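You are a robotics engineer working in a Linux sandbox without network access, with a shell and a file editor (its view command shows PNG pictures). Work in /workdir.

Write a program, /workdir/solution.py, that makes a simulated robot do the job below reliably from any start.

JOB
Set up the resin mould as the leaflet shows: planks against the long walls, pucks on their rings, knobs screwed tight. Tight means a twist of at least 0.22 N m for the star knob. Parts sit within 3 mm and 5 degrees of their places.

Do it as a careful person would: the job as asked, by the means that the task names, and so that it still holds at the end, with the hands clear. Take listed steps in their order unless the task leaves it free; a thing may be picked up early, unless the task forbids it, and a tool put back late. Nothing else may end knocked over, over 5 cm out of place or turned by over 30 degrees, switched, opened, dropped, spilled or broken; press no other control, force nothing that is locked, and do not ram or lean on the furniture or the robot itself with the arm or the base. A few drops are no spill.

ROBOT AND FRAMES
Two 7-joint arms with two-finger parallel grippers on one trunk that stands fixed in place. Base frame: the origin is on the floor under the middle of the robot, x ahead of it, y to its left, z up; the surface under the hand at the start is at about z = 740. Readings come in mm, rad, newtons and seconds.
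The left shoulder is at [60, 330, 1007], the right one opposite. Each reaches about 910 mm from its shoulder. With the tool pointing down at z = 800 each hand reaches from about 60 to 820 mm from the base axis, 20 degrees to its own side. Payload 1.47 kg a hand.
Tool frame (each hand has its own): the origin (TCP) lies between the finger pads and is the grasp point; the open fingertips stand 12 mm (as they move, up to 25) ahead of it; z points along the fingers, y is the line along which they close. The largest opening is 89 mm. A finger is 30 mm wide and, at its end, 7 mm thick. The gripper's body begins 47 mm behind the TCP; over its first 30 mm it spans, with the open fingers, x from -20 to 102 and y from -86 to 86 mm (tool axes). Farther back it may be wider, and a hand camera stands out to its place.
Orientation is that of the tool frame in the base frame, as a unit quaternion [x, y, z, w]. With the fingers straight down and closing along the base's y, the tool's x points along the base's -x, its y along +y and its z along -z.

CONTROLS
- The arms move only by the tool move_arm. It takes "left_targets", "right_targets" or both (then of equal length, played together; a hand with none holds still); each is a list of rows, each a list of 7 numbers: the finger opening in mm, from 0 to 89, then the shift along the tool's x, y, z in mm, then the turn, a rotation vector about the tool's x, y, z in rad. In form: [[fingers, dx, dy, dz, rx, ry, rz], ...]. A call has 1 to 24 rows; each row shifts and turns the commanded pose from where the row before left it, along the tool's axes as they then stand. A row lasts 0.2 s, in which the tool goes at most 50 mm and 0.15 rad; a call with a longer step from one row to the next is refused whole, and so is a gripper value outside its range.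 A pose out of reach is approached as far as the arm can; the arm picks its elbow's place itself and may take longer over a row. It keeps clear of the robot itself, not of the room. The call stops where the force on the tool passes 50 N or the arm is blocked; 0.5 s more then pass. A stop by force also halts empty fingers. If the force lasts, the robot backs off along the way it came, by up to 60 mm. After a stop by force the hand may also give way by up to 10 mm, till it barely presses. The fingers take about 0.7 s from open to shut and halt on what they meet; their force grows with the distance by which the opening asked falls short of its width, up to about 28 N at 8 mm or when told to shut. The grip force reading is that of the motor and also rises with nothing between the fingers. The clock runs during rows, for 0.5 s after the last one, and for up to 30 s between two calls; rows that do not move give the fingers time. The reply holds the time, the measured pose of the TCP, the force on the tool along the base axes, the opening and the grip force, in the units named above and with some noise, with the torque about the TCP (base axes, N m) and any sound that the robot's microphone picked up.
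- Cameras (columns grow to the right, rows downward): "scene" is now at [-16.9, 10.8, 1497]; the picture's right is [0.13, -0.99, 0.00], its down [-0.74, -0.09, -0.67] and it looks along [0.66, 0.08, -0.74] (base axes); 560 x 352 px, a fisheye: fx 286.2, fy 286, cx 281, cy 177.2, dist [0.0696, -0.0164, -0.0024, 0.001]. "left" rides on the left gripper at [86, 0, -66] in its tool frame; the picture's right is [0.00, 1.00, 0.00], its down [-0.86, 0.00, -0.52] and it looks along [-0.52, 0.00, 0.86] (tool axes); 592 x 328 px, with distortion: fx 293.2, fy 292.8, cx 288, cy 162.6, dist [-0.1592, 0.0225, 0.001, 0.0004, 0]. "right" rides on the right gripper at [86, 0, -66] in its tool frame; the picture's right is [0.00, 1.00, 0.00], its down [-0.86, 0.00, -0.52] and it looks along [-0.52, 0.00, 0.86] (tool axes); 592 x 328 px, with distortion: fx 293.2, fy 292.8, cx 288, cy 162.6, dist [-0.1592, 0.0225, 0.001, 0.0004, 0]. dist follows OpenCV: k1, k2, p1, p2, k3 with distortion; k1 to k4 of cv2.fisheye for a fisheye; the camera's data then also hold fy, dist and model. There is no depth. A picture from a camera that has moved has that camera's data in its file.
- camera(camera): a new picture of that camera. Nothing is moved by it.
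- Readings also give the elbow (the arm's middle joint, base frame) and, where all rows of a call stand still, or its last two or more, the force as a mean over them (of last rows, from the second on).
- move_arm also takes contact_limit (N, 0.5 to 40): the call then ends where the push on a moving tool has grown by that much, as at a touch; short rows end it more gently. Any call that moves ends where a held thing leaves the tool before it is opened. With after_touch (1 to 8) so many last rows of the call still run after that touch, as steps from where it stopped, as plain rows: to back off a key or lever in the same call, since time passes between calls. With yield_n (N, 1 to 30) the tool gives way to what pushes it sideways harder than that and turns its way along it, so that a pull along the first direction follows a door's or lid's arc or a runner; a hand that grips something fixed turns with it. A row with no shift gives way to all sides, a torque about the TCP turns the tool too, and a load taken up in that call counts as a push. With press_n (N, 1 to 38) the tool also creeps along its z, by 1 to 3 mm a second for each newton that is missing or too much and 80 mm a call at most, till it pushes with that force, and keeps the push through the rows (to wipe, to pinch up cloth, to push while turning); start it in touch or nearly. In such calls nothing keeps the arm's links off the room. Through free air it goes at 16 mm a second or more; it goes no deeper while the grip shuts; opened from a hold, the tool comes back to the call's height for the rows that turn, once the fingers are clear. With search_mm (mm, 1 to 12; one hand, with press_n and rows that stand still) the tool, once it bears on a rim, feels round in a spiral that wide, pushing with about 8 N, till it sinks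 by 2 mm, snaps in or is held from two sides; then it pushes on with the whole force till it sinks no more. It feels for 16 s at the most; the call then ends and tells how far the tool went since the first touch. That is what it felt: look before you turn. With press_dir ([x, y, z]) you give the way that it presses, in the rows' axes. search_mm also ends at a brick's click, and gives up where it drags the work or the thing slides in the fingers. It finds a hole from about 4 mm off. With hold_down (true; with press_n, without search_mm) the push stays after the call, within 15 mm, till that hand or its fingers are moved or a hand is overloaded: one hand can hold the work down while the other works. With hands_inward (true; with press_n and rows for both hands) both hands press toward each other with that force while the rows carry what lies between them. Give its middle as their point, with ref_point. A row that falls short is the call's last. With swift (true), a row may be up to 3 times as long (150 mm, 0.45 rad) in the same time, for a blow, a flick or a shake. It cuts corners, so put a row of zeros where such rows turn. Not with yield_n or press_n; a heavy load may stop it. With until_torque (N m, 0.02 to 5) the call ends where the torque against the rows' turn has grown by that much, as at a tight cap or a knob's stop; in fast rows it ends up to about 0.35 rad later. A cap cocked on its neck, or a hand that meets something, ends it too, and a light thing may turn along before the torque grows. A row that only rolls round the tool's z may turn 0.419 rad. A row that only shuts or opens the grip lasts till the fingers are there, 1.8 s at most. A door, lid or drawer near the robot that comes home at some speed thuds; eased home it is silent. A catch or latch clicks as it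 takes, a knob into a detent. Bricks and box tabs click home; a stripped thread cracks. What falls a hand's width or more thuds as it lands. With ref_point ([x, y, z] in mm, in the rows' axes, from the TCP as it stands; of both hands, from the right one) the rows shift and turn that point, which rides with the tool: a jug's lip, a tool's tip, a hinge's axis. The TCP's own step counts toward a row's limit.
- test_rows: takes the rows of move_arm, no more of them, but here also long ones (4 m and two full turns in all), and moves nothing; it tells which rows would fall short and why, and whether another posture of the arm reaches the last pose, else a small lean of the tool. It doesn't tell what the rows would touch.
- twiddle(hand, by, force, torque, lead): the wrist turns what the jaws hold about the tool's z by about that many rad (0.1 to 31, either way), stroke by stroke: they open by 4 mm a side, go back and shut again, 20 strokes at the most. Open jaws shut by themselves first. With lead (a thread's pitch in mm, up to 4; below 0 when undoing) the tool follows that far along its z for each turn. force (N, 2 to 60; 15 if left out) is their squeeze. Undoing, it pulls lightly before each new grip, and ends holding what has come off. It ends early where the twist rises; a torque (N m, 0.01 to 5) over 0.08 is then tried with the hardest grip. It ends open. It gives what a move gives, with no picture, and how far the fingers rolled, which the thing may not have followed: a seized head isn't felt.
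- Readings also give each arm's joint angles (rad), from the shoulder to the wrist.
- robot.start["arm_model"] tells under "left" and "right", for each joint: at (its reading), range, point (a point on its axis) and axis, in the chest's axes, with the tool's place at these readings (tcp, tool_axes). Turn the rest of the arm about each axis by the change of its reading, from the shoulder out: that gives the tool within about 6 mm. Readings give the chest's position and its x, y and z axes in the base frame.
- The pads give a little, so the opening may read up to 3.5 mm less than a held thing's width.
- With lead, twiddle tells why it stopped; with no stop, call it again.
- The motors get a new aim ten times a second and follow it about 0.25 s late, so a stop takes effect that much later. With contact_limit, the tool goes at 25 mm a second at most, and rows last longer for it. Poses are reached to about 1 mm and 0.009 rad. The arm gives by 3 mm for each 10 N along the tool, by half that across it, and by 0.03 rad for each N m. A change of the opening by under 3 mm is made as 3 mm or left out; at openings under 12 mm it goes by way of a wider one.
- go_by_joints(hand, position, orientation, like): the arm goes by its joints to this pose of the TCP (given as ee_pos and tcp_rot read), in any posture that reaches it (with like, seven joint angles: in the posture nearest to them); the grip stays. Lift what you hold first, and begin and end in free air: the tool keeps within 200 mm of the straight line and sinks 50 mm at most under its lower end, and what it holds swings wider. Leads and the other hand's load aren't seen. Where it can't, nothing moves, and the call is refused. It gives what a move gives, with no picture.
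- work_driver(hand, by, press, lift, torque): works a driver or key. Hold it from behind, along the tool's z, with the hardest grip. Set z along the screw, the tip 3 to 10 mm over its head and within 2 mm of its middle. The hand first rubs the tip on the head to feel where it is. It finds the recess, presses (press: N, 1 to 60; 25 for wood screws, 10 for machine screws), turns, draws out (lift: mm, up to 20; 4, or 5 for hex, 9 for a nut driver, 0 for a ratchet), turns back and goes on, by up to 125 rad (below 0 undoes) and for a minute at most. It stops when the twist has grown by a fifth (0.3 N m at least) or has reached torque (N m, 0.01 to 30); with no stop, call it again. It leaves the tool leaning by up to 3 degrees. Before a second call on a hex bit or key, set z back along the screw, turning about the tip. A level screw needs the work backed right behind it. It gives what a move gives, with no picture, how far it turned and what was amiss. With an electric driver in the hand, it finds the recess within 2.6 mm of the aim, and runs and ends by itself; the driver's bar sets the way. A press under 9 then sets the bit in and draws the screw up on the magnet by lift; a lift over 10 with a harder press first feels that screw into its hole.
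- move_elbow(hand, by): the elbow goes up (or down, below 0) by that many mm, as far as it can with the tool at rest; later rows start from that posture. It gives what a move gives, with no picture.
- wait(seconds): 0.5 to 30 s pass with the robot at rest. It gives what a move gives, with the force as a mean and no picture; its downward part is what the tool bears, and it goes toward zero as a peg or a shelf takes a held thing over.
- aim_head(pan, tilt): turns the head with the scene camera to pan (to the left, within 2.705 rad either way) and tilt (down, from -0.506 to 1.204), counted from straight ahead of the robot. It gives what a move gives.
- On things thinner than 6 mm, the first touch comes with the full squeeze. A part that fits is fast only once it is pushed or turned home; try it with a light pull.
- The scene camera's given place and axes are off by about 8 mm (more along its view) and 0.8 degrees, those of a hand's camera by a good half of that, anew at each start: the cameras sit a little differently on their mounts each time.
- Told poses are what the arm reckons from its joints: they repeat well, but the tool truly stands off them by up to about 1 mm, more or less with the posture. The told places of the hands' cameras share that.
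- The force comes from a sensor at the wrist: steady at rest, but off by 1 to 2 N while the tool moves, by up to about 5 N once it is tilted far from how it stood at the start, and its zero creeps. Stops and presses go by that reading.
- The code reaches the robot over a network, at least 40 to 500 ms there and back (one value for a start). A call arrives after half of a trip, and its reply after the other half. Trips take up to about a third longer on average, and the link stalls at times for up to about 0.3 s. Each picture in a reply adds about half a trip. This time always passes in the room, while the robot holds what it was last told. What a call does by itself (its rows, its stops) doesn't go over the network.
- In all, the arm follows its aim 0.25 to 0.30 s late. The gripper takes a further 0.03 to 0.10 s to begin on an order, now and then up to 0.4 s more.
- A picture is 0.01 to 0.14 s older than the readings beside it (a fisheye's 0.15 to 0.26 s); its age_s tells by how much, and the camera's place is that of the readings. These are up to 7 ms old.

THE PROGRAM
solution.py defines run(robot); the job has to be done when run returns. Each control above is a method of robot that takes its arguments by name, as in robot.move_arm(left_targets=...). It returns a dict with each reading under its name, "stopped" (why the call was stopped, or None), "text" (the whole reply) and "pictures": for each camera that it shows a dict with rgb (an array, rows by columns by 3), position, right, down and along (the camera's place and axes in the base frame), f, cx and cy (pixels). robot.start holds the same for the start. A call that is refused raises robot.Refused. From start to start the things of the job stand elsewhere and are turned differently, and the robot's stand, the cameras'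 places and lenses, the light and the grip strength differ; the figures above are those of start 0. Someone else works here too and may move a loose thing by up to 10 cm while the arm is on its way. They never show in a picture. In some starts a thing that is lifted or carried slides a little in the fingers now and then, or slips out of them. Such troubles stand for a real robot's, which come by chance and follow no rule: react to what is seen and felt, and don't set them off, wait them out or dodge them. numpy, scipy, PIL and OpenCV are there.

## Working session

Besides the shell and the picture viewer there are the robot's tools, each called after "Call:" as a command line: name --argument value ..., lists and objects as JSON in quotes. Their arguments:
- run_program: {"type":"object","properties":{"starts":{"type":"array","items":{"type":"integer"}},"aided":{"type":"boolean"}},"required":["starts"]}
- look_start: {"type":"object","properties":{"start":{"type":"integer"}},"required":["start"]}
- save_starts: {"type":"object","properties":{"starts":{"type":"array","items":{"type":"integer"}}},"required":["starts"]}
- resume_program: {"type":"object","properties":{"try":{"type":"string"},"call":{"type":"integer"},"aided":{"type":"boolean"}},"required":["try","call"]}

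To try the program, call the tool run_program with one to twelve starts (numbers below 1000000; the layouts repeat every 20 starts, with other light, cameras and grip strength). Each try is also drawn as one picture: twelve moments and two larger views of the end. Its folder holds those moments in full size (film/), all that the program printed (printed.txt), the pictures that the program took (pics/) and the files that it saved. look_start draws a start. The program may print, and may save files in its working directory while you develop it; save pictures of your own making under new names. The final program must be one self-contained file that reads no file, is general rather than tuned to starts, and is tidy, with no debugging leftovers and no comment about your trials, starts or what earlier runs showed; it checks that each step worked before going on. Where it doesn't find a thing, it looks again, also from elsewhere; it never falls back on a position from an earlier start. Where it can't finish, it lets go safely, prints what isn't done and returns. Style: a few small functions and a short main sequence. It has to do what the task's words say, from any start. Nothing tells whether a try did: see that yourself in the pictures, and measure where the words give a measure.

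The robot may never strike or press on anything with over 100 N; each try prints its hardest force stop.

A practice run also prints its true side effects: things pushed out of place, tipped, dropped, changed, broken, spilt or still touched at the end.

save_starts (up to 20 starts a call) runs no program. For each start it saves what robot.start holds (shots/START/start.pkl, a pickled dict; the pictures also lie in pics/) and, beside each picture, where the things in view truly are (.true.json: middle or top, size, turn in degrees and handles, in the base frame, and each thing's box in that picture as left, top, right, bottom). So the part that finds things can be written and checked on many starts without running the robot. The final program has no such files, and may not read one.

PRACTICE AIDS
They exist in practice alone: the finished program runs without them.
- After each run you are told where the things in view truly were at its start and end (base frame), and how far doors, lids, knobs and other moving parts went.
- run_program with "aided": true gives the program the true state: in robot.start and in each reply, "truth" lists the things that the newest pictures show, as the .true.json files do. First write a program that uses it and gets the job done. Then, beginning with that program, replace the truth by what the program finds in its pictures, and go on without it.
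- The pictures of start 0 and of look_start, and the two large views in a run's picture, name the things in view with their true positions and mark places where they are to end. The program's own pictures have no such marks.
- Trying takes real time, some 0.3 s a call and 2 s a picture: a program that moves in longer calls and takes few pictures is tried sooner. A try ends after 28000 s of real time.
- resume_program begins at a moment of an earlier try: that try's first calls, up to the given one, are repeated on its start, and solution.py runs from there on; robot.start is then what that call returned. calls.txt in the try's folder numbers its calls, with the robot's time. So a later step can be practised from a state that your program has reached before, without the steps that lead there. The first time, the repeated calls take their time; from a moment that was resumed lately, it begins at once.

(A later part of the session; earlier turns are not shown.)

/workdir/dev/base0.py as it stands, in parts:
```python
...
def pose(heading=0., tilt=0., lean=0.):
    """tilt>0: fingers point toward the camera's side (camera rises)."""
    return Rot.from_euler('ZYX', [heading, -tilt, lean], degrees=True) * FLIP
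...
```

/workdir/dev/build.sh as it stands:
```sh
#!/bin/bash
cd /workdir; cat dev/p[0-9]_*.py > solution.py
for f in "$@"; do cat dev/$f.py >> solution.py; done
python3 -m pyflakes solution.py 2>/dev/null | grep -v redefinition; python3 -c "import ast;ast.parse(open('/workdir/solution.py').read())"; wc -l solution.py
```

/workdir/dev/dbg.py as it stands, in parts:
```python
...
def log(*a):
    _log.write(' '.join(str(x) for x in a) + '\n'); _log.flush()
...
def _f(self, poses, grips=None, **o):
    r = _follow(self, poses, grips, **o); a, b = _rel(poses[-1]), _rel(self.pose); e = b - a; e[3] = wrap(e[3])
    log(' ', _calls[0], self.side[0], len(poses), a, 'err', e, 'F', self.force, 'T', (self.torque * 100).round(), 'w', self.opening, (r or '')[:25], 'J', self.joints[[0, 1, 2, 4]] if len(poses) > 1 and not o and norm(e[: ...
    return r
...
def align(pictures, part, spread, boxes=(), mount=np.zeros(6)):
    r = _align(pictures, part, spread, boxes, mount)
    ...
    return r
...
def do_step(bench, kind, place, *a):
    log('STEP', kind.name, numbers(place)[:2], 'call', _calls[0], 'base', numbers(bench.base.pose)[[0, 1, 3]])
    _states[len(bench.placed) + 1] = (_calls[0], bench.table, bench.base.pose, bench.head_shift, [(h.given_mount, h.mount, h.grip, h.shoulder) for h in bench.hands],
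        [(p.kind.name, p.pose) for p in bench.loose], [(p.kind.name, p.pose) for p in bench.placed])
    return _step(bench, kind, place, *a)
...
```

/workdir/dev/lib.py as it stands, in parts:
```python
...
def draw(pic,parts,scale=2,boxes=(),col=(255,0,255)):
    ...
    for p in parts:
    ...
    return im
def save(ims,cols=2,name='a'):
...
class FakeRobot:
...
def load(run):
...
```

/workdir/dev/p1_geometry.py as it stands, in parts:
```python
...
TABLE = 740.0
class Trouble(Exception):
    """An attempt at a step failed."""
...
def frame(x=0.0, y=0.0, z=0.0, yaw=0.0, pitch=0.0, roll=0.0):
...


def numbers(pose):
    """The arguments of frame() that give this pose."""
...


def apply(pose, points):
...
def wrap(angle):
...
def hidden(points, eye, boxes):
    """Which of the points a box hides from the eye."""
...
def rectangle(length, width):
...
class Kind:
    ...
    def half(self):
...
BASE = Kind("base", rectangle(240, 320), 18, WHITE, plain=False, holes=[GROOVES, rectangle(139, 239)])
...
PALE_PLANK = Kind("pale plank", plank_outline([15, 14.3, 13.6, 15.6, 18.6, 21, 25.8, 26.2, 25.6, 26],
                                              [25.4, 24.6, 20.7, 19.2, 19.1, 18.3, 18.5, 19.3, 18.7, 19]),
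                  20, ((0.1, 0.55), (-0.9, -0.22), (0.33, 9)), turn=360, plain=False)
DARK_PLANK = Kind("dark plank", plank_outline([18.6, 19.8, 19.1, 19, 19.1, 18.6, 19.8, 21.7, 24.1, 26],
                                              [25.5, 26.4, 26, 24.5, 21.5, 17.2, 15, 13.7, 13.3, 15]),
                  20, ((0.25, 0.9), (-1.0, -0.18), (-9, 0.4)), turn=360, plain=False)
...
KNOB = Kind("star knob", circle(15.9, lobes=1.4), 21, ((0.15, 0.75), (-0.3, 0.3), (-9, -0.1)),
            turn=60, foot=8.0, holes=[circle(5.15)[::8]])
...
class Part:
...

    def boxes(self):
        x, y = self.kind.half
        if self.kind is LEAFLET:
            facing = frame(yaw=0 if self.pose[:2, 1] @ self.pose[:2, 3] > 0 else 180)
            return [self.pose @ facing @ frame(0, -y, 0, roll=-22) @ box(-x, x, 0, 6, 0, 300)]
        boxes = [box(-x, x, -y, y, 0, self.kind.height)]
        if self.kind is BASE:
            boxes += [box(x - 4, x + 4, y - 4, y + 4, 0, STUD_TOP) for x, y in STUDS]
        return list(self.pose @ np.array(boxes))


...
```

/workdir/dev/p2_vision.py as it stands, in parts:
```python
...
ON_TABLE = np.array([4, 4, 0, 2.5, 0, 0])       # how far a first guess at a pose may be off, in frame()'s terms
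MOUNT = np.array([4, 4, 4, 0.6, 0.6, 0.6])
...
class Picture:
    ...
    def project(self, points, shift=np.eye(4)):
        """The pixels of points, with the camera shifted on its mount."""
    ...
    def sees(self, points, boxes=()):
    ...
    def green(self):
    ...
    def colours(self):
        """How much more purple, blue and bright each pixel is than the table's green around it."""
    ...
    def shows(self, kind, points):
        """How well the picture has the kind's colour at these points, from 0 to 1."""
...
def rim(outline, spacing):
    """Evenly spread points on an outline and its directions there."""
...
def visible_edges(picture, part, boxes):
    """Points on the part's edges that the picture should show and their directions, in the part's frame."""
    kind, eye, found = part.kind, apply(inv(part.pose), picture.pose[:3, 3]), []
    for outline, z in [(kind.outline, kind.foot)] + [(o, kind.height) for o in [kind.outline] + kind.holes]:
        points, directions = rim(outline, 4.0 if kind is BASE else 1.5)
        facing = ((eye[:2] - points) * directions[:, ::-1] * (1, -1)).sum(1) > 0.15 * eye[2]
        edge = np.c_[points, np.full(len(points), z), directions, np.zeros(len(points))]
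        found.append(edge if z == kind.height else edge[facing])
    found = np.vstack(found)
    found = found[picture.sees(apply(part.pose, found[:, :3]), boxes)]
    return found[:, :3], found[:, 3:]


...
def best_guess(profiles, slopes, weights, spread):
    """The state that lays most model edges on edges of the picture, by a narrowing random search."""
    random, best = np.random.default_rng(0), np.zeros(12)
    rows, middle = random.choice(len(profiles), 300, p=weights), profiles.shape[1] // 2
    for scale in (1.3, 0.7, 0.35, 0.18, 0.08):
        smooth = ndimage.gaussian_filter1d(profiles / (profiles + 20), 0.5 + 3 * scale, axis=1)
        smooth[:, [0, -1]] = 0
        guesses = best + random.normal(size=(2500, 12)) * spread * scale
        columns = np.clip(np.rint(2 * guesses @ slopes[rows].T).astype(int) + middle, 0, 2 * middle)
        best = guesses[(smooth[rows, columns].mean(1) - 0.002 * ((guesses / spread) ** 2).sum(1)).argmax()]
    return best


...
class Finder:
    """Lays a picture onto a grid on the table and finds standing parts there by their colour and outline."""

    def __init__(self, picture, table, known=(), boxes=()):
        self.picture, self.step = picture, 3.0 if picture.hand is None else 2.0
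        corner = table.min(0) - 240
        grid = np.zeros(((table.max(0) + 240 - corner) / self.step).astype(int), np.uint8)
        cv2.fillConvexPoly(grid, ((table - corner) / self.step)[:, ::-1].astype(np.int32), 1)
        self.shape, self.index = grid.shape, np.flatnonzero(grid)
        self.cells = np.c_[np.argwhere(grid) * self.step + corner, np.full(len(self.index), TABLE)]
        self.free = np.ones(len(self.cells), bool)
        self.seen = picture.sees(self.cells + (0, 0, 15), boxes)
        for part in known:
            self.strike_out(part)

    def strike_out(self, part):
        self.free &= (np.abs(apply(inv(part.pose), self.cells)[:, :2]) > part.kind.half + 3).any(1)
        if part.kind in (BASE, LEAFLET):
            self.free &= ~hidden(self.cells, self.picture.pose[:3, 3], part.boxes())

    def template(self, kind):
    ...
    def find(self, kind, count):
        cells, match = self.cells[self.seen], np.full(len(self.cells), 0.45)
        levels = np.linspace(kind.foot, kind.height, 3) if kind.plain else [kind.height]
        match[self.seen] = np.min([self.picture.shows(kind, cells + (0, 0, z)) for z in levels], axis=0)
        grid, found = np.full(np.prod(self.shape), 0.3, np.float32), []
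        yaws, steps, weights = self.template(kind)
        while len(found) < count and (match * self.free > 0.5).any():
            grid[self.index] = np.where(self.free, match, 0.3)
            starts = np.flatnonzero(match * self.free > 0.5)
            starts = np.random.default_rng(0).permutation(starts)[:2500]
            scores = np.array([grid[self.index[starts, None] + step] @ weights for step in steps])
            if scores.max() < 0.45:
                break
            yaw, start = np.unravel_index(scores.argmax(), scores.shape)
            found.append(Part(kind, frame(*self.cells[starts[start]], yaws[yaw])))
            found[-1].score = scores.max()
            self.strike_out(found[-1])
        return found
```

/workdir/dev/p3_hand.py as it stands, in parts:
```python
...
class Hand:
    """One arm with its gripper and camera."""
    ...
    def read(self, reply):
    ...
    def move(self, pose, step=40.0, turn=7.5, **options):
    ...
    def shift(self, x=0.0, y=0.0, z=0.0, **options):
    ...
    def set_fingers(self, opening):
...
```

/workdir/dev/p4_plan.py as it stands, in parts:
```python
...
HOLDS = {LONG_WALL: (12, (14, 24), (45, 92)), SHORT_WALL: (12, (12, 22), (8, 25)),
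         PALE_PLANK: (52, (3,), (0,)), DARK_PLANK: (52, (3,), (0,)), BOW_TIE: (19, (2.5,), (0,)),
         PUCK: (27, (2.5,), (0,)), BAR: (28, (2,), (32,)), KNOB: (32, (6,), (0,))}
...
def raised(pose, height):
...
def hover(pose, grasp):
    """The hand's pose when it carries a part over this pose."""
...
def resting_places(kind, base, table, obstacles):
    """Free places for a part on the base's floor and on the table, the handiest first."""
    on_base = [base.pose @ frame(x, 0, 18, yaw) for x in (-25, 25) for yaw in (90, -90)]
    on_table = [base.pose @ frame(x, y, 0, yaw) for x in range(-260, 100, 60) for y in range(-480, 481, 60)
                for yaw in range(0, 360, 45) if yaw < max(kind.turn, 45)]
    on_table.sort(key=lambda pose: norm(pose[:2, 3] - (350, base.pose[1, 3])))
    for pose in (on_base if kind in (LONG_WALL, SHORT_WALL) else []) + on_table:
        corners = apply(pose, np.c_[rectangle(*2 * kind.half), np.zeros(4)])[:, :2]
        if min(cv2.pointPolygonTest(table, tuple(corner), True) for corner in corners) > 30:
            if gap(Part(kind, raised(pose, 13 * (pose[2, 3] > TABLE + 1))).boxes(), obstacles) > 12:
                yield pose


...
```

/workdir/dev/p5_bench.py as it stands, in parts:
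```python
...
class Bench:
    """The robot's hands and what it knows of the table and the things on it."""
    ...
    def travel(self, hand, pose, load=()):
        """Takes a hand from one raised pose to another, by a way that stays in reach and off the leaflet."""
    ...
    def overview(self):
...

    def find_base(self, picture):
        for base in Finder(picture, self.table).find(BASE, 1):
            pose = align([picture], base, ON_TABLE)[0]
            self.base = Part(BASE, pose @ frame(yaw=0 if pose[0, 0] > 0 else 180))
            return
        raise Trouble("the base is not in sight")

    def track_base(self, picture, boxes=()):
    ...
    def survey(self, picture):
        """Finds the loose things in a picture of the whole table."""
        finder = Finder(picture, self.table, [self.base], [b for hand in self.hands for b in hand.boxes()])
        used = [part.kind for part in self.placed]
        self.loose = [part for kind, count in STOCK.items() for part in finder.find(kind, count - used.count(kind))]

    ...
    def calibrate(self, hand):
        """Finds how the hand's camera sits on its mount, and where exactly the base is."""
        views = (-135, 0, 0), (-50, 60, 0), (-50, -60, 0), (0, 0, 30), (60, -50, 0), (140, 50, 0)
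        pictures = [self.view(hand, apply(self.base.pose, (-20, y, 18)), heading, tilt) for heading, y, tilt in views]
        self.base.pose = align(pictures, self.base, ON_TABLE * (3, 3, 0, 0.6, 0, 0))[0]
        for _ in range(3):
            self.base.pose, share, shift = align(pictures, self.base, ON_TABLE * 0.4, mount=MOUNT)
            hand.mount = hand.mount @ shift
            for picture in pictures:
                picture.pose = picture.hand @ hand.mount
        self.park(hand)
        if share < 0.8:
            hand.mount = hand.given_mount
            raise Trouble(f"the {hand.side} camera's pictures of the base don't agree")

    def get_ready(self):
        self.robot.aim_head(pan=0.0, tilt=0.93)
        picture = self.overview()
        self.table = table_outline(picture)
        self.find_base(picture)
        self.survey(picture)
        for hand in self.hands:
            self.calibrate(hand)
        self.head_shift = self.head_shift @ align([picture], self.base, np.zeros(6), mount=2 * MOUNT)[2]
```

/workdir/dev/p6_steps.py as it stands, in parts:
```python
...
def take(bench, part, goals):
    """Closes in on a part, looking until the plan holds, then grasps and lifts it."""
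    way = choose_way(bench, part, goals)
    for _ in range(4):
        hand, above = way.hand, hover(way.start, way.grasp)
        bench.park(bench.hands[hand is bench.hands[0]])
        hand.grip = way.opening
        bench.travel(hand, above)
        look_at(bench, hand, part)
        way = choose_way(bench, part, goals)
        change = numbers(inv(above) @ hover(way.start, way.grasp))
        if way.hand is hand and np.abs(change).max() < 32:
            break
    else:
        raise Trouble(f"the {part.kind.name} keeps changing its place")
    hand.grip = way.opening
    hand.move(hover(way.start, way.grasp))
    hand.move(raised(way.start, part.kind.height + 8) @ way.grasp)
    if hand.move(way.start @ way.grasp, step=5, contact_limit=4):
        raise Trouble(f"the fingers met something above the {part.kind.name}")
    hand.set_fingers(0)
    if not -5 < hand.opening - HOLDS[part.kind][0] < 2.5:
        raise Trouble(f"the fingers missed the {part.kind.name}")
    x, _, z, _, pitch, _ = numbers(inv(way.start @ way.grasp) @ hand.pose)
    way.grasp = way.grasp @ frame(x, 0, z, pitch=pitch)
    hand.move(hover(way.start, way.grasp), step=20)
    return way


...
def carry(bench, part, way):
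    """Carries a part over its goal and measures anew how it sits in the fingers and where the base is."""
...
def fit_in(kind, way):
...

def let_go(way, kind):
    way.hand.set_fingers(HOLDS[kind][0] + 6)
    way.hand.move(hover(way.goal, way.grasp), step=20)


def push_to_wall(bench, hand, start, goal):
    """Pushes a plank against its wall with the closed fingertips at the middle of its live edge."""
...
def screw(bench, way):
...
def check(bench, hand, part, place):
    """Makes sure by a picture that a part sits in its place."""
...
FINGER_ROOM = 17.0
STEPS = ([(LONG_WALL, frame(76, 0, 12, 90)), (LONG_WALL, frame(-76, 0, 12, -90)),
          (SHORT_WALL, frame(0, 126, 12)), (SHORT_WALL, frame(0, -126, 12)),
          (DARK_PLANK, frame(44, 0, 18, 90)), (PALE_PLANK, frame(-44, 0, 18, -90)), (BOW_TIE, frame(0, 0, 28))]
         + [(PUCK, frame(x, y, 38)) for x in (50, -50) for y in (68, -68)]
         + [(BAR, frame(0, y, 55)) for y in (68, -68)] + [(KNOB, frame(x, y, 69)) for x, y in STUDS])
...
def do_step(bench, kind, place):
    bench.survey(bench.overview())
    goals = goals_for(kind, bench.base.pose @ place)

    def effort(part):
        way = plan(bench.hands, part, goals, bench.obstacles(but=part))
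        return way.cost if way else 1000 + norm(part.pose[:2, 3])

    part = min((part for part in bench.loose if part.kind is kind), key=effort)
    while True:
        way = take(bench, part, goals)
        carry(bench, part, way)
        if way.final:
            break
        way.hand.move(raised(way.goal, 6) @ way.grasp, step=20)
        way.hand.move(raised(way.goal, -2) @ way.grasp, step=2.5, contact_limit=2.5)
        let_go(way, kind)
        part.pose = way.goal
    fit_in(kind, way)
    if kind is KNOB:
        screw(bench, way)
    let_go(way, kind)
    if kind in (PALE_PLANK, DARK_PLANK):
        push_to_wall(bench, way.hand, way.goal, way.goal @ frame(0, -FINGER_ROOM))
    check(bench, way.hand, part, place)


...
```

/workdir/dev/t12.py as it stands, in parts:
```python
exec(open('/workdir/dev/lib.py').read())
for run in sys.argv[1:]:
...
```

View /workdir/runs/013_start0/film.png

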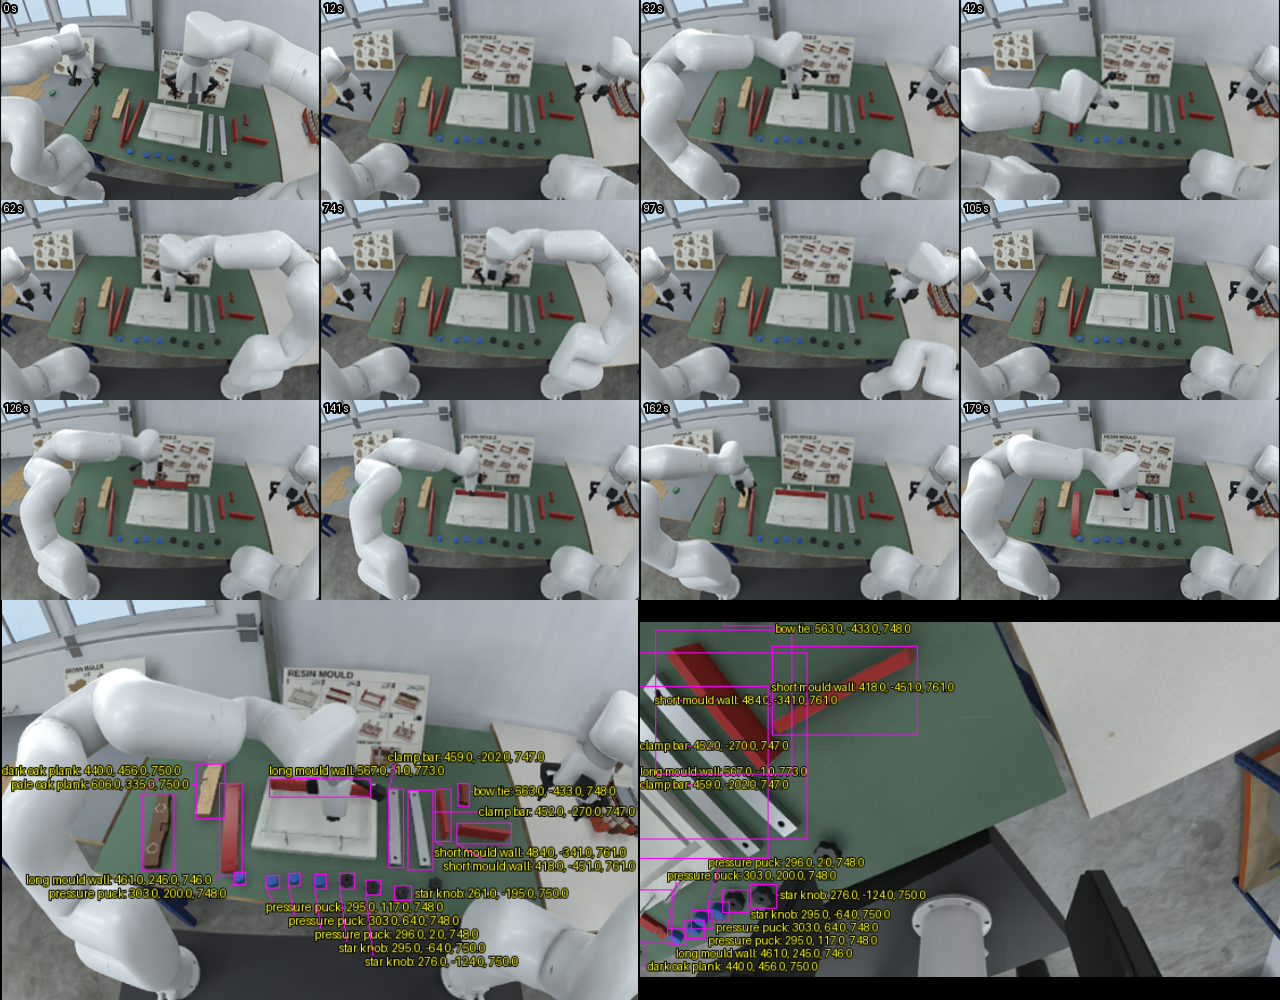

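```bash
cd /workdir; python3 - <<'E'
def sub(f,a,b,n=1):
    s=open(f).read(); assert a in s,(f,a); open(f,'w').write(s.replace(a,b,n))
sub('dev/p3_hand.py','> 0.35:','> 0.6:')
sub('dev/p6_steps.py','''    hand.move(hover(way.start, way.grasp), step=20)
    return way
''','''    if hand.move(hover(way.start, way.grasp), step=20):
        raise Trouble(f"the {part.kind.name} slipped out")
    return way
''')
s=open('dev/p6_steps.py').read()
i=s.index('    part = min((part for part in bench.loose')
s=s[:i]+'''    part = min((part for part in bench.loose if part.kind is kind), key=effort, default=None)
    if not part:
        raise Trouble(f"no {kind.name} is in sight")
    while True:
        way = take(bench, part, goals)
        try:
            carry(bench, part, way)
            if way.final:
                fit_in(kind, way)
                break
        except Trouble:
            if way.hand.opening > 5:
                way.hand.move(hover(way.goal, way.grasp), step=20)
                bench.travel(way.hand, hover(way.start, way.grasp))
                set_down(way, kind, way.start)
            raise
        set_down(way, kind, way.goal)
        part.pose = way.goal
    if kind is KNOB:
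        screw(bench, way)
    let_go(way, kind, way.goal)
    if kind in (PALE_PLANK, DARK_PLANK):
        push_to_wall(bench, way.hand, way.goal, way.goal @ frame(0, -FINGER_ROOM))
    check(bench, way.hand, part, place)


def persist(bench, action, *arguments):
    """Tries a step till it works."""
    for tries_left in reversed(range(4)):
        try:
            return action(bench, *arguments)
        except Trouble as trouble:
            log("TROUBLE", trouble); print(len(bench.placed) + 1, trouble)
            for hand in bench.hands:
                hand.shift(z=max(0, TABLE + 130 - hand.pose[2, 3]))
            if not tries_left:
                raise


def run(robot):
    bench = Bench(robot)
    persist(bench, Bench.get_ready)
    for kind, place in STEPS:
        persist(bench, do_step, kind, place)
    bench.overview()
'''
s=s.replace('''def let_go(way, kind):
    way.hand.set_fingers(HOLDS[kind][0] + 6)
    way.hand.move(hover(way.goal, way.grasp), step=20)
''','''def let_go(way, kind, place):
    way.hand.set_fingers(HOLDS[kind][0] + 6)
    way.hand.move(hover(place, way.grasp), step=20)


def set_down(way, kind, place):
    way.hand.move(raised(place, 20) @ way.grasp, step=20)
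    way.hand.move(raised(place, -4) @ way.grasp, step=2.5, contact_limit=2.5)
    let_go(way, kind, place)
''')
open('dev/p6_steps.py','w').write(s)
sub('dev/dbg.py',"'J', self.joints[[0, 1, 2, 4]] if len(poses) > 1 and not o and norm(e[:3]) > 2.5 or norm(poses[0][:3, 3] - poses[-1][:3, 3]) > 100 else '')","self.joints if not o and norm(e[:3]) > 4 else '')")
sub('dev/dbg.py',"    log('STEP', kind.name,","    log('STEP', len(bench.placed) + 1, kind.name,")
E
cat > dev/lg.sh <<'E'
#!/bin/bash
# usage: lg.sh run step_from step_to
f=$(ls -d /workdir/runs/$1*/log.txt | head -1)
awk -v a=$2 -v b=${3:-$2} '/^STEP/{n=$2} n>=a&&n<=b' $f | grep -v '^  File\|^    [ ~^a-z_]*(\|^ *[~^]' | sed 's/  */ /g; s/\[ /[/g; s/ \]/]/g; s/-0\. /0 /g; s/-0\.\]/0]/g; s/\. / /g; s/\.\]/]/g; s/stopped in row/STOP/' | cut -c1-170
E
dev/build.sh dbg
```

```text
1072 solution.py
```

Call:
run_program --starts '[8,10]' --aided true

```text
start 8: the program ran to its end; ended at 184 s after 106 calls; force stops 0; side effects: none; picture: runs/014_start8/film.png
truly, at the start (base frame, mm): long mould wall middle [592.0, 162.0, 761.0], turned -6.0 degrees; short mould wall middle [644.0, -381.0, 761.0], turned 3.0 degrees; clamp bar middle [542.0, -249.0, 747.0], turned 1.0 degrees; long mould wall middle [597.0, 212.0, 761.0], turned -6.0 degrees; short mould wall middle [569.0, -491.0, 761.0], turned 89.0 degrees; clamp bar middle [609.0, -321.0, 747.0], turned -8.0 degrees; pale oak plank middle [640.0, 286.0, 750.0], turned -2.0 degrees; dark oak plank middle [612.0, 414.0, 750.0], turned 160.0 degrees; bow tie middle [452.0, -427.0, 748.0], turned 89.0 degrees; pressure puck middle [417.0, 163.0, 748.0], turned -80.0 degrees; pressure puck middle [396.0, 82.0, 748.0], turned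 -79.0 degrees; pressure puck middle [409.0, 20.0, 748.0], turned -111.0 degrees; pressure puck middle [415.0, -77.0, 748.0], turned -101.0 degrees; star knob middle [350.0, -88.0, 750.0], turned 82.0 degrees; star knob middle [416.0, -131.0, 750.0], turned -112.0 degrees; star knob middle [377.0, -217.0, 750.0], turned -35.0 degrees
truly, at the end (base frame, mm): long mould wall middle [592.0, 162.0, 761.0], turned -6.0 degrees; short mould wall middle [644.0, -381.0, 761.0], turned 3.0 degrees; clamp bar middle [542.0, -249.0, 747.0], turned 1.0 degrees; long mould wall middle [597.0, 212.0, 761.0], turned -6.0 degrees; short mould wall middle [569.0, -491.0, 761.0], turned 89.0 degrees; clamp bar middle [609.0, -321.0, 747.0], turned -8.0 degrees; pale oak plank middle [640.0, 286.0, 750.0], turned -2.0 degrees; dark oak plank middle [612.0, 414.0, 750.0], turned 160.0 degrees; bow tie middle [452.0, -427.0, 748.0], turned 89.0 degrees; pressure puck middle [417.0, 163.0, 748.0], turned -80.0 degrees; pressure puck middle [396.0, 82.0, 748.0], turned -79.0 degrees; pressure puck middle [409.0, 20.0, 748.0], turned -111.0 degrees; pressure puck middle [415.0, -77.0, 748.0], turned -101.0 degrees; star knob middle [350.0, -88.0, 750.0], turned 82.0 degrees; star knob middle [416.0, -131.0, 750.0], turned -112.0 degrees; star knob middle [377.0, -217.0, 750.0], turned -35.0 degrees
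1 the left camera's pictures of the base don't agree
1 the left camera's pictures of the base don't agree
1 the left camera's pictures of the base don't agree
1 the left camera's pictures of the base don't agree
EXC Trouble("the left camera's pictures of the base don't agree")
calls 106 time 184.3

start 10: the program ran to its end; ended at 179 s after 109 calls; force stops 0; side effects: none; picture: runs/014_start10/film.png
truly, at the start (base frame, mm): long mould wall middle [542.0, 162.0, 761.0], turned -6.0 degrees; short mould wall middle [584.0, -417.0, 761.0], turned -15.0 degrees; clamp bar middle [499.0, -253.0, 747.0], turned 1.0 degrees; long mould wall middle [508.0, 220.0, 761.0], turned 0.0 degrees; short mould wall middle [382.0, -470.0, 761.0], turned 95.0 degrees; clamp bar middle [486.0, -321.0, 747.0], turned -4.0 degrees; pale oak plank middle [586.0, 282.0, 750.0], turned 5.0 degrees; dark oak plank middle [637.0, 376.0, 750.0], turned -2.0 degrees; bow tie middle [551.0, -501.0, 748.0], turned 109.0 degrees; pressure puck middle [360.0, 170.0, 748.0], turned -88.0 degrees; pressure puck middle [356.0, 81.0, 748.0], turned 54.0 degrees; pressure puck middle [335.0, 10.0, 748.0], turned 98.0 degrees; pressure puck middle [341.0, -44.0, 748.0], turned 11.0 degrees; star knob middle [311.0, -110.0, 750.0], turned 132.0 degrees; star knob middle [362.0, -183.0, 750.0], turned -78.0 degrees; star knob middle [311.0, -259.0, 750.0], turned 98.0 degrees
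truly, at the end (base frame, mm): long mould wall middle [542.0, 162.0, 761.0], turned -6.0 degrees; short mould wall middle [584.0, -417.0, 761.0], turned -15.0 degrees; clamp bar middle [499.0, -253.0, 747.0], turned 1.0 degrees; long mould wall middle [508.0, 220.0, 761.0], turned 0.0 degrees; short mould wall middle [382.0, -470.0, 761.0], turned 95.0 degrees; clamp bar middle [486.0, -321.0, 747.0], turned -4.0 degrees; pale oak plank middle [586.0, 282.0, 750.0], turned 5.0 degrees; dark oak plank middle [637.0, 376.0, 750.0], turned -2.0 degrees; bow tie middle [551.0, -501.0, 748.0], turned 109.0 degrees; pressure puck middle [360.0, 170.0, 748.0], turned -88.0 degrees; pressure puck middle [356.0, 81.0, 748.0], turned 54.0 degrees; pressure puck middle [335.0, 10.0, 748.0], turned 98.0 degrees; pressure puck middle [341.0, -44.0, 748.0], turned 11.0 degrees; star knob middle [311.0, -110.0, 750.0], turned 132.0 degrees; star knob middle [362.0, -183.0, 750.0], turned -78.0 degrees; star knob middle [311.0, -259.0, 750.0], turned 98.0 degrees
1 the left camera's pictures of the base don't agree
1 the left camera's pictures of the base don't agree
1 the left camera's pictures of the base don't agree
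1 the left camera's pictures of the base don't agree
EXC Trouble("the left camera's pictures of the base don't agree")
calls 109 time 178.5
```

```bash
cd /workdir; grep -h align runs/014_start8/log.txt | head -6 | sed 's/  */ /g'; grep -h align runs/014_start10/log.txt | head -6| sed 's/  */ /g'; python3 - <<'E'
exec(open('dev/lib.py').read())
P,F=load('014_start8'); P2,F2=load('014_start10')
ims=[]
for P,F in ((P,F),(P2,F2)):
    base=Part(BASE,F[4][3])
    ims+=[draw(P[n],[base],scale=1) for n in (0,2,4)]
save(ims,3)
E
```

```text
 align 0 base [-5.1 2.7 0. 0.3 -0. -0. ] 0.8 
 align 6 base [10. -7.7 -0. 0.3 -0. 0. ] 0.37 
 align 6 base [ 2.1 2. 0. -0. 0. -0. ] 0.66 [ 4.8 5.1 -10.5 0.6 -0.5 -0.3]
 align 6 base [-0.2 0.1 0. 0.3 -0. -0. ] 0.64 [ 0.1 1.1 -0.9 -0.3 0.1 0.2]
 align 6 base [-0. 0. 0. 0. -0. -0.] 0.64 [-0.1 0.1 -0.1 -0. 0. 0. ]
 align 7 base [-9.3 2. 0. 0.4 -0. -0. ] 0.73 
 align 0 base [-1.7 -1.5 0. 0.7 -0. 0. ] 0.67 
 align 6 base [13.2 21.8 0. -0.2 0. 0. ] 0.51 
 align 6 base [-0.1 0.2 0. -0.3 0. -0. ] 0.54 [-0.5 0.3 1.2 0.3 0.1 0. ]
 align 6 base [ 0. -0. 0. -0. 0. -0.] 0.54 [-0. 0. 0. 0. 0. 0.]
 align 6 base [ 0. -0.1 0. 0. 0. -0. ] 0.56 [-0. -0.2 -0.1 -0. 0. -0. ]
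 align 7 base [-4.4 -1.8 0. 0.7 -0. 0. ] 0.66 
```

View /workdir/tmp/a.png

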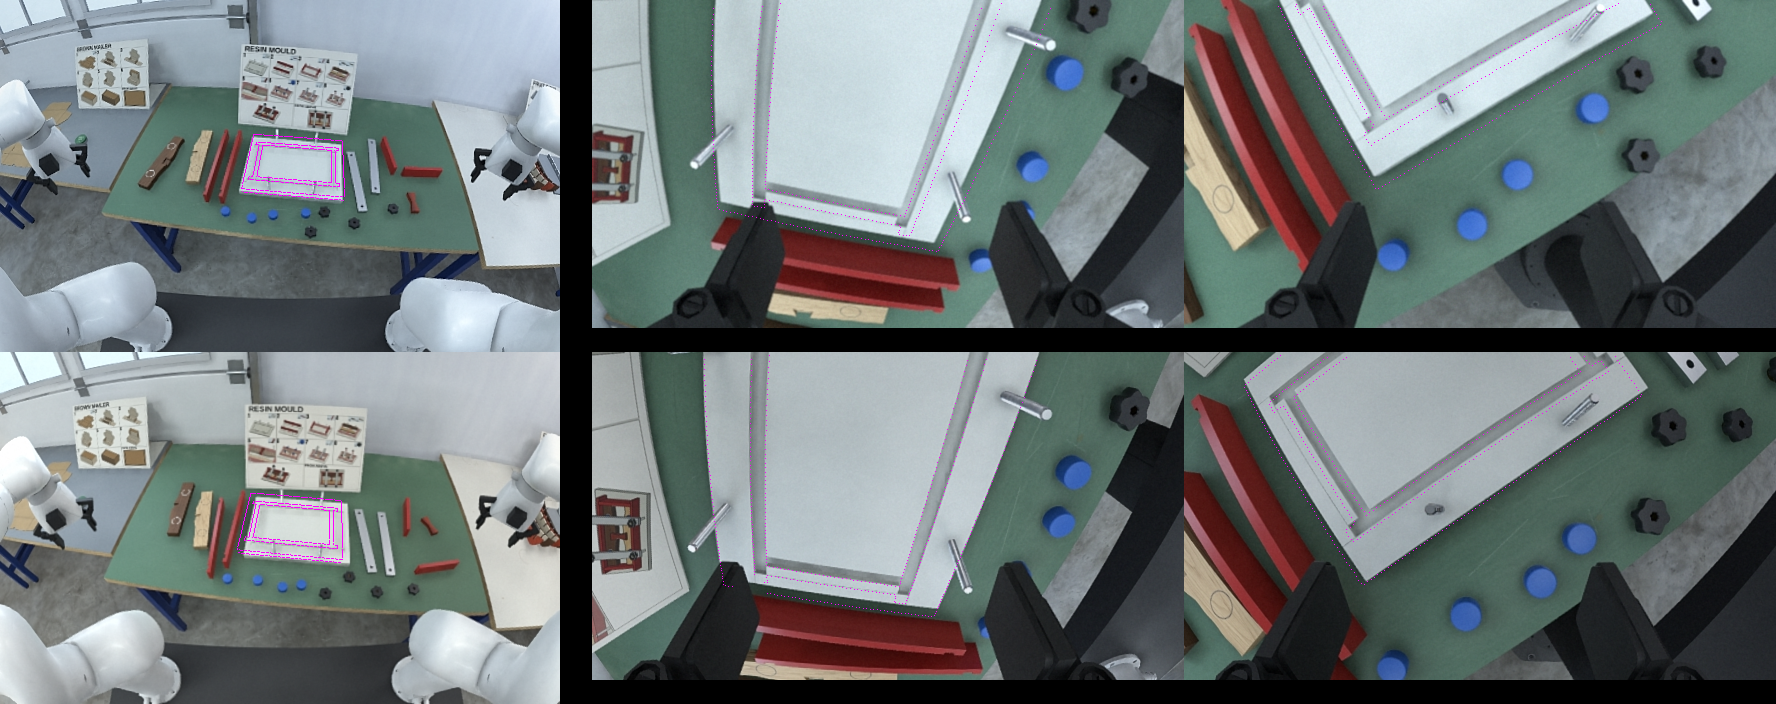

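```bash
cd /workdir; cat > dev/t13.py <<'E'
exec(open('/workdir/dev/lib.py').read())
def cal(pictures, base):
    around = apply(base.pose, np.c_[rectangle(340, 420), np.zeros(4)])[:, :2].astype(np.float32)
    offs=[numbers(inv(base.pose) @ p.pose) for pic in pictures for p in Finder(pic, around).find(BASE, 1)]
    offs=np.array(offs); offs[:,3]=wrap(2*offs[:,3])/2
    base=Part(BASE, base.pose@frame(*np.median(offs,0)))
    mount=inv(pictures[0].hand)@pictures[0].pose; m0=mount.copy(); sh=[]; first=numbers(base.pose)
    for _ in range(3):
        base.pose, share, shift = align(pictures, base, ON_TABLE*(1,1,0,.4,0,0), mount=MOUNT)
        mount=mount@shift; sh.append(round(share,2))
        for p in pictures: p.pose=p.hand@mount
    return (first-numbers(base.pose))[[0,1,3]], numbers(base.pose)[[0,1,3]], sh, numbers(inv(m0)@mount), np.abs(offs[:,[0,1,3]]-np.median(offs,0)[[0,1,3]]).max(0)
np.set_printoptions(precision=1)
R=FakeRobot(); gm=Hand(R,'left').given_mount
for run in sys.argv[1:]:
    P,F=load(run); base=Part(BASE,F[0][3]@frame(yaw=0 if F[0][3][0,0]>0 else 180))
    for a in (1,7):
        pics=P[a:a+6]
        if len(pics)<6 or any(p.hand is None for p in pics): continue
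        for p in pics: p.pose=p.hand@gm
        t=time.time(); print(run,*cal(pics,base),'%.1fs'%(time.time()-t))
E
python3 dev/t13.py 014_start8 014_start10 013_start0 013_start4 008_start2 008_start3 008_start6 008_start15 2>&1 | sed 's/np.float64//g; s/  */ /g'
```

```text
014_start8 [-0.9 3.2 -0.5] [628.7 -82.9 -95. ] [(0.46), (0.45), (0.46)] [-4.9 4.3 -2. -0.5 0.2 -0.7] [11.4 77.3 0. ] 3.8s
014_start10 [ 2.6 0.7 -0.7] [540.7 -43.5 -5.9] [(0.98), (0.99), (0.99)] [ 3.4 6.5 5.2 -0.2 0.3 0.2] [12.6 13.5 2.2] 3.8s
013_start0 [ 0.7 -1.9 1.4] [491. 7.1 -5.9] [(0.99), (0.99), (0.99)] [ 3.5 0.5 -5.3 -0.2 -0.7 -0.2] [6.4 3.3 2.2] 4.7s
013_start0 [-0.2 1.3 -0.6] [490.8 6.7 -6. ] [(0.99), (0.99), (0.99)] [ 2.5 -1.8 2. 0. -0. -0.3] [2.9 1.3 0. ] 4.3s
013_start4 [ 1. -0.1 -0.8] [591.1 -42.8 -5.9] [(0.97), (0.98), (0.98)] [ 3. 3.3 4.6 -0.2 0.2 -0.1] [5.1 8.6 2.2] 4.0s
013_start4 [ 2.1 2.4 -0.7] [591.1 -43.2 -6. ] [(0.99), (0.99), (0.99)] [-0.3 1.2 2.1 0.2 -0. -0.5] [4.2 5.9 2.2] 3.7s
Traceback (most recent call last):
 File "/workdir/dev/t13.py", line 16, in <module>
 P,F=load(run); base=Part(BASE,F[0][3]@frame(yaw=0 if F[0][3][0,0]>0 else 180))
 ~~~~^^^^^
 File "<string>", line 24, in load
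ValueError: too many values to unpack (expected 2)
```

```bash
cd /workdir; python3 - <<'E'
exec(open('dev/lib.py').read())
np.set_printoptions(precision=2)
P,F=load('014_start8'); base=Part(BASE,F[0][3]@frame(yaw=0 if F[0][3][0,0]>0 else 180))
print(numbers(base.pose))
around = apply(base.pose, np.c_[rectangle(340, 420), np.zeros(4)])[:, :2].astype(np.float32)
for pic in P[1:7]:
    f=Finder(pic,around).find(BASE,1)
    u=pic.project(apply(base.pose,[(-30,0,18),(-100,0,18),(-30,100,18),(-160,30,0)])).astype(int); u=np.clip(u,0,[591,327])
    print([ (numbers(inv(base.pose)@p.pose)[[0,1,3]],round(p.score,2)) for p in f], pic.colours[u[:,1],u[:,0]].ravel(), pic.rgb[u[0,1],u[0,0]], pic.green.mean().round(2))
E
```

```text
[572.74 -41.28 740.    -6.39   0.     0.  ]
[(array([ 47.38, -30.53,  90.89]), np.float64(0.56))] [ 0.32 -0.1   0.75  0.34 -0.1   0.72  0.33 -0.07  1.03  0.02 -0.01 -0.07] [206. 224. 229.] 0.35
[(array([59.26, 25.14, 90.89]), np.float64(0.48))] [ 0.33 -0.1   0.73  0.24 -0.07  0.27  0.31 -0.07  1.03  0.21  1.31 -0.7 ] [214. 230. 238.] 0.27
[(array([ 61.53, -49.07,  90.89]), np.float64(0.5))] [ 0.3  -0.08  0.74  0.29 -0.11  0.7   0.24 -0.03  0.47  0.43  0.48 -0.59] [227. 249. 255.] 0.26
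[] [ 0.32 -0.09  0.81  0.03  0.01 -0.25  0.32 -0.08  1.01  0.48  0.8   0.14] [214. 231. 237.] 0.38
[(array([  32.77,   10.1 , -178.11]), np.float64(0.51))] [ 0.32 -0.11  0.74 -0.03  0.01  0.03  0.3  -0.08  0.84  0.27 -0.05 -0.88] [228. 245. 251.] 0.28
[(array([60.79, 47.45, 93.05]), np.float64(0.49))] [ 0.32 -0.11  0.88  0.07 -0.02 -0.09  0.34 -0.08  0.9   0.01 -0.   -0.05] [215. 230. 237.] 0.29
```

```bash
cd /workdir; python3 - <<'E'
def sub(f,a,b,n=1):
    s=open(f).read(); assert a in s,(f,a); open(f,'w').write(s.replace(a,b,n))
sub('dev/p2_vision.py','rim(outline, 4.0 if kind is BASE else 1.5)','rim(outline, 4.0 if kind.half[1] > 100 else 1.5)')
sub('dev/p2_vision.py','''    for scale in (1.3, 0.7, 0.35, 0.18, 0.08):
        smooth = ndimage.gaussian_filter1d(profiles / (profiles + 20), 0.5 + 3 * scale, axis=1)
''','''    blur = max(3, 0.45 * np.median(norm(slopes * spread, axis=1)))
    for scale in (1.3, 0.7, 0.35, 0.18, 0.08):
        smooth = ndimage.gaussian_filter1d(profiles / (profiles + 20), 0.5 + blur * scale, axis=1)
''')
sub('dev/p5_bench.py','''        self.base.pose = align(pictures, self.base, ON_TABLE * (3, 3, 0, 0.6, 0, 0))[0]
''','''        for spread in (4, 1.5):
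            outline = Part(replace(BASE, holes=[]), self.base.pose)
            self.base.pose = align(pictures, outline, ON_TABLE * (spread, spread, 0, 0.5, 0, 0))[0]
''')
E
cat > dev/t13.py <<'E'
exec(open('/workdir/dev/lib.py').read())
def cal(pictures, pose):
    base=Part(BASE,pose)
    for spread in (4, 1.5):
        base.pose = align(pictures, Part(replace(BASE, holes=[]), base.pose), ON_TABLE * (spread, spread, 0, 0.5, 0, 0))[0]
    mount=inv(pictures[0].hand)@pictures[0].pose; m0=mount.copy(); sh=[]; first=numbers(base.pose)
    for _ in range(3):
        base.pose, share, shift = align(pictures, base, ON_TABLE*.4, mount=MOUNT)
        mount=mount@shift; sh.append(round(float(share),2))
        for p in pictures: p.pose=p.hand@mount
    return (first-numbers(base.pose))[[0,1,3]], numbers(base.pose)[[0,1,3]], sh
np.set_printoptions(precision=1)
R=FakeRobot(); gm=Hand(R,'left').given_mount; rng=np.random.default_rng(1)
for run,(x,y) in (('014_start8',(591,-43)),('014_start10',(541,-43)),('013_start0',(491,7)),('013_start4',(591,-43))):
    P,F=load(run); out=[]
    for i in range(8):
        pics=P[1:7]
        for p in pics: p.pose=p.hand@gm
        a=i*np.pi/4; r=(25,38)[i%2]
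        t=time.time(); o=cal(pics,frame(x+r*np.cos(a),y+r*np.sin(a),740,-6+rng.normal()*1.3)); out.append(o[2][-1])
    print(run,out,*o,'%.1fs'%(time.time()-t))
E
python3 dev/t13.py | sed 's/  */ /g'
```

```text
014_start8 [0.45, 0.38, 0.76, 0.38, 0.76, 0.69, 0.69, 0.44] [-0.5 -2.8 -0.4] [637.9 -68.5 -5.2] [0.43, 0.44, 0.44] 1.1s
014_start10 [0.42, 0.42, 0.54, 0.55, 0.65, 0.49, 0.49, 0.5] [-0.8 -2.2 -1. ] [583.4 -53.3 -5.2] [0.48, 0.5, 0.5] 1.1s
013_start0 [0.6, 0.6, 0.99, 0.99, 0.99, 0.64, 0.99, 0.61] [ 1.8 -1.7 -0. ] [528.2 3.2 -5.9] [0.6, 0.61, 0.61] 1.1s
013_start4 [0.66, 0.98, 0.98, 0.98, 0.98, 0.7, 0.7, 0.71] [ 3.2 -3.3 -0.3] [588.3 -70.1 -5.9] [0.7, 0.7, 0.71] 1.1s
```

```bash
cd /workdir; python3 - <<'E'
def sub(f,a,b,n=1):
    s=open(f).read(); assert a in s,(f,a); open(f,'w').write(s.replace(a,b,n))
sub('dev/p2_vision.py','''    blur = max(3, 0.45 * np.median(norm(slopes * spread, axis=1)))
''','')
sub('dev/p2_vision.py','0.5 + blur * scale','0.5 + 3 * scale')
sub('dev/p2_vision.py','''    """Lays a picture onto a grid on the table and finds standing parts there by their colour and outline."""

    def __init__(self, picture, table, known=(), boxes=()):
        self.picture, self.step = picture, 3.0 if picture.hand is None else 2.0
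''','''    """Lays pictures onto a grid on the table and finds parts there by their colour and outline."""

    def __init__(self, pictures, table, known=(), boxes=()):
        self.pictures, self.step = pictures, 3.0 if pictures[0].hand is None else 2.0
''')
sub('dev/p2_vision.py','''        self.seen = picture.sees(self.cells + (0, 0, 15), boxes)
''','''        self.seen = [picture.sees(self.cells + (0, 0, 15), boxes) for picture in pictures]
''')
sub('dev/p2_vision.py','''            self.free &= ~hidden(self.cells, self.picture.pose[:3, 3], part.boxes())
''','''            self.free &= ~hidden(self.cells, self.pictures[0].pose[:3, 3], part.boxes())
''')
sub('dev/p2_vision.py','''        cells, match = self.cells[self.seen], np.full(len(self.cells), 0.45)
        levels = np.linspace(kind.foot, kind.height, 3) if kind.plain else [kind.height]
        match[self.seen] = np.min([self.picture.shows(kind, cells + (0, 0, z)) for z in levels], axis=0)
''','''        levels, match = np.linspace(kind.foot, kind.height, 3) if kind.plain else [kind.height], 0.0045
        for picture, seen in zip(self.pictures, self.seen):
            match += seen * np.min([picture.shows(kind, self.cells + (0, 0, z)) for z in levels], axis=0)
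        match /= sum(self.seen) + 0.01
''')
sub('dev/p5_bench.py','''    def find_base(self, picture):
        for base in Finder(picture, self.table).find(BASE, 1):
            pose = align([picture], base, ON_TABLE)[0]
            self.base = Part(BASE, pose @ frame(yaw=0 if pose[0, 0] > 0 else 180))
            return
        raise Trouble("the base is not in sight")
''','''    def find_base(self, pictures, area):
        for base in Finder(pictures, area).find(BASE, 1):
            pose = align(pictures, base, ON_TABLE)[0]
            self.base = Part(BASE, pose @ frame(yaw=0 if pose[0, 0] > 0 else 180))
            return
        raise Trouble("the base is not in sight")
''')
sub('dev/p5_bench.py','Finder(picture, self.table, [self.base]','Finder([picture], self.table, [self.base]')
sub('dev/p5_bench.py','self.find_base(picture)','self.find_base([picture], self.table)')
sub('dev/p5_bench.py','''        for spread in (4, 1.5):
            outline = Part(replace(BASE, holes=[]), self.base.pose)
            self.base.pose = align(pictures, outline, ON_TABLE * (spread, spread, 0, 0.5, 0, 0))[0]
''','''        self.find_base(pictures, self.base.area(55))
''')
sub('dev/p1_geometry.py','''    def boxes(self):
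        x, y = self.kind.half
''','''    def area(self, margin=0.0):
        """The corners of its place on the table."""
        return apply(self.pose, np.c_[rectangle(*2 * (self.kind.half + margin)), np.zeros(4)])[:, :2]

    def boxes(self):
        x, y = self.kind.half
''')
sub('dev/p4_plan.py','''        corners = apply(pose, np.c_[rectangle(*2 * kind.half), np.zeros(4)])[:, :2]
        if min(cv2.pointPolygonTest(table, tuple(corner), True) for corner in corners) > 30:''','''        if min(cv2.pointPolygonTest(table, tuple(corner), True) for corner in Part(kind, pose).area()) > 30:''')
E
cat > dev/t13.py <<'E'
exec(open('/workdir/dev/lib.py').read())
def cal(pictures, pose):
    b=Bench.__new__(Bench); b.find_base(pictures, Part(BASE,pose).area(55)); base=b.base
    mount=inv(pictures[0].hand)@pictures[0].pose; m0=mount.copy(); sh=[]; first=numbers(base.pose)
    for _ in range(3):
        base.pose, share, shift = align(pictures, base, ON_TABLE*.4, mount=MOUNT)
        mount=mount@shift; sh.append(round(float(share),2))
        for p in pictures: p.pose=p.hand@mount
    return (first-numbers(base.pose))[[0,1,3]], numbers(base.pose)[[0,1,3]], sh, numbers(inv(m0)@mount)
np.set_printoptions(precision=1)
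R=FakeRobot(); gm=Hand(R,'left').given_mount; rng=np.random.default_rng(1)
for run,(x,y) in (('014_start8',(591,-43)),('014_start10',(541,-43)),('013_start0',(491,7)),('013_start4',(591,-43))):
    P,F=load(run); out=[]
    for i in range(8):
        pics=P[1:7]
        for p in pics: p.pose=p.hand@gm
        a=i*np.pi/4; r=(25,38)[i%2]
        t=time.time(); o=cal(pics,frame(x+r*np.cos(a),y+r*np.sin(a),740,-6+rng.normal()*1.3)); out.append(o[2][-1])
    print(run,out,*o,'%.1fs'%(time.time()-t))
E
python3 dev/t13.py | sed 's/  */ /g'
```

```text
Traceback (most recent call last):
  File "/workdir/dev/t13.py", line 18, in <module>
    t=time.time(); o=cal(pics,frame(x+r*np.cos(a),y+r*np.sin(a),740,-6+rng.normal()*1.3)); out.append(o[2][-1])
                     ~~~^^^^^^^^^^^^^^^^^^^^^^^^^^^^^^^^^^^^^^^^^^^^^^^^^^^^^^^^^^^^^^^^^
  File "/workdir/dev/t13.py", line 3, in cal
    b=Bench.__new__(Bench); b.find_base(pictures, Part(BASE,pose).area(55)); base=b.base
                            ~~~~~~~~~~~^^^^^^^^^^^^^^^^^^^^^^^^^^^^^^^^^^^^
  File "/workdir/dev/p5_bench.py", line 59, in find_base
    raise Trouble("the base is not in sight")
Trouble: the base is not in sight
```

```bash
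cd /workdir; python3 - <<'E'
exec(open('dev/lib.py').read())
R=FakeRobot(); gm=Hand(R,'left').given_mount
ims=[]
for run,(x,y) in (('014_start8',(591,-43)),('014_start10',(541,-43)),('013_start0',(491,7))):
    P,F=load(run); pics=P[1:7]
    for p in pics: p.pose=p.hand@gm
    f=Finder(pics,Part(BASE,frame(x,y,740,-6)).area(55)); match=.0045
    for picture, seen in zip(f.pictures, f.seen): match += seen * picture.shows(BASE, f.cells + (0, 0, 18))
    match/=sum(f.seen)+.01
    g=np.zeros(np.prod(f.shape)); g[f.index]=match; g=g.reshape(f.shape)[110:-110,110:-110]
    ims.append(np.dstack([(g*255).astype(np.uint8)]*3)); print([(numbers(p.pose),p.score) for p in f.find(BASE,1)])
save(ims,3)
E
```

```text
[]
[(array([546.49, -39.11, 740.  , 173.33,   0.  ,   0.  ]), np.float64(0.5768656960158575))]
[(array([488.49,  10.89, 740.  , 175.5 ,   0.  ,   0.  ]), np.float64(0.5920717365465907))]
```

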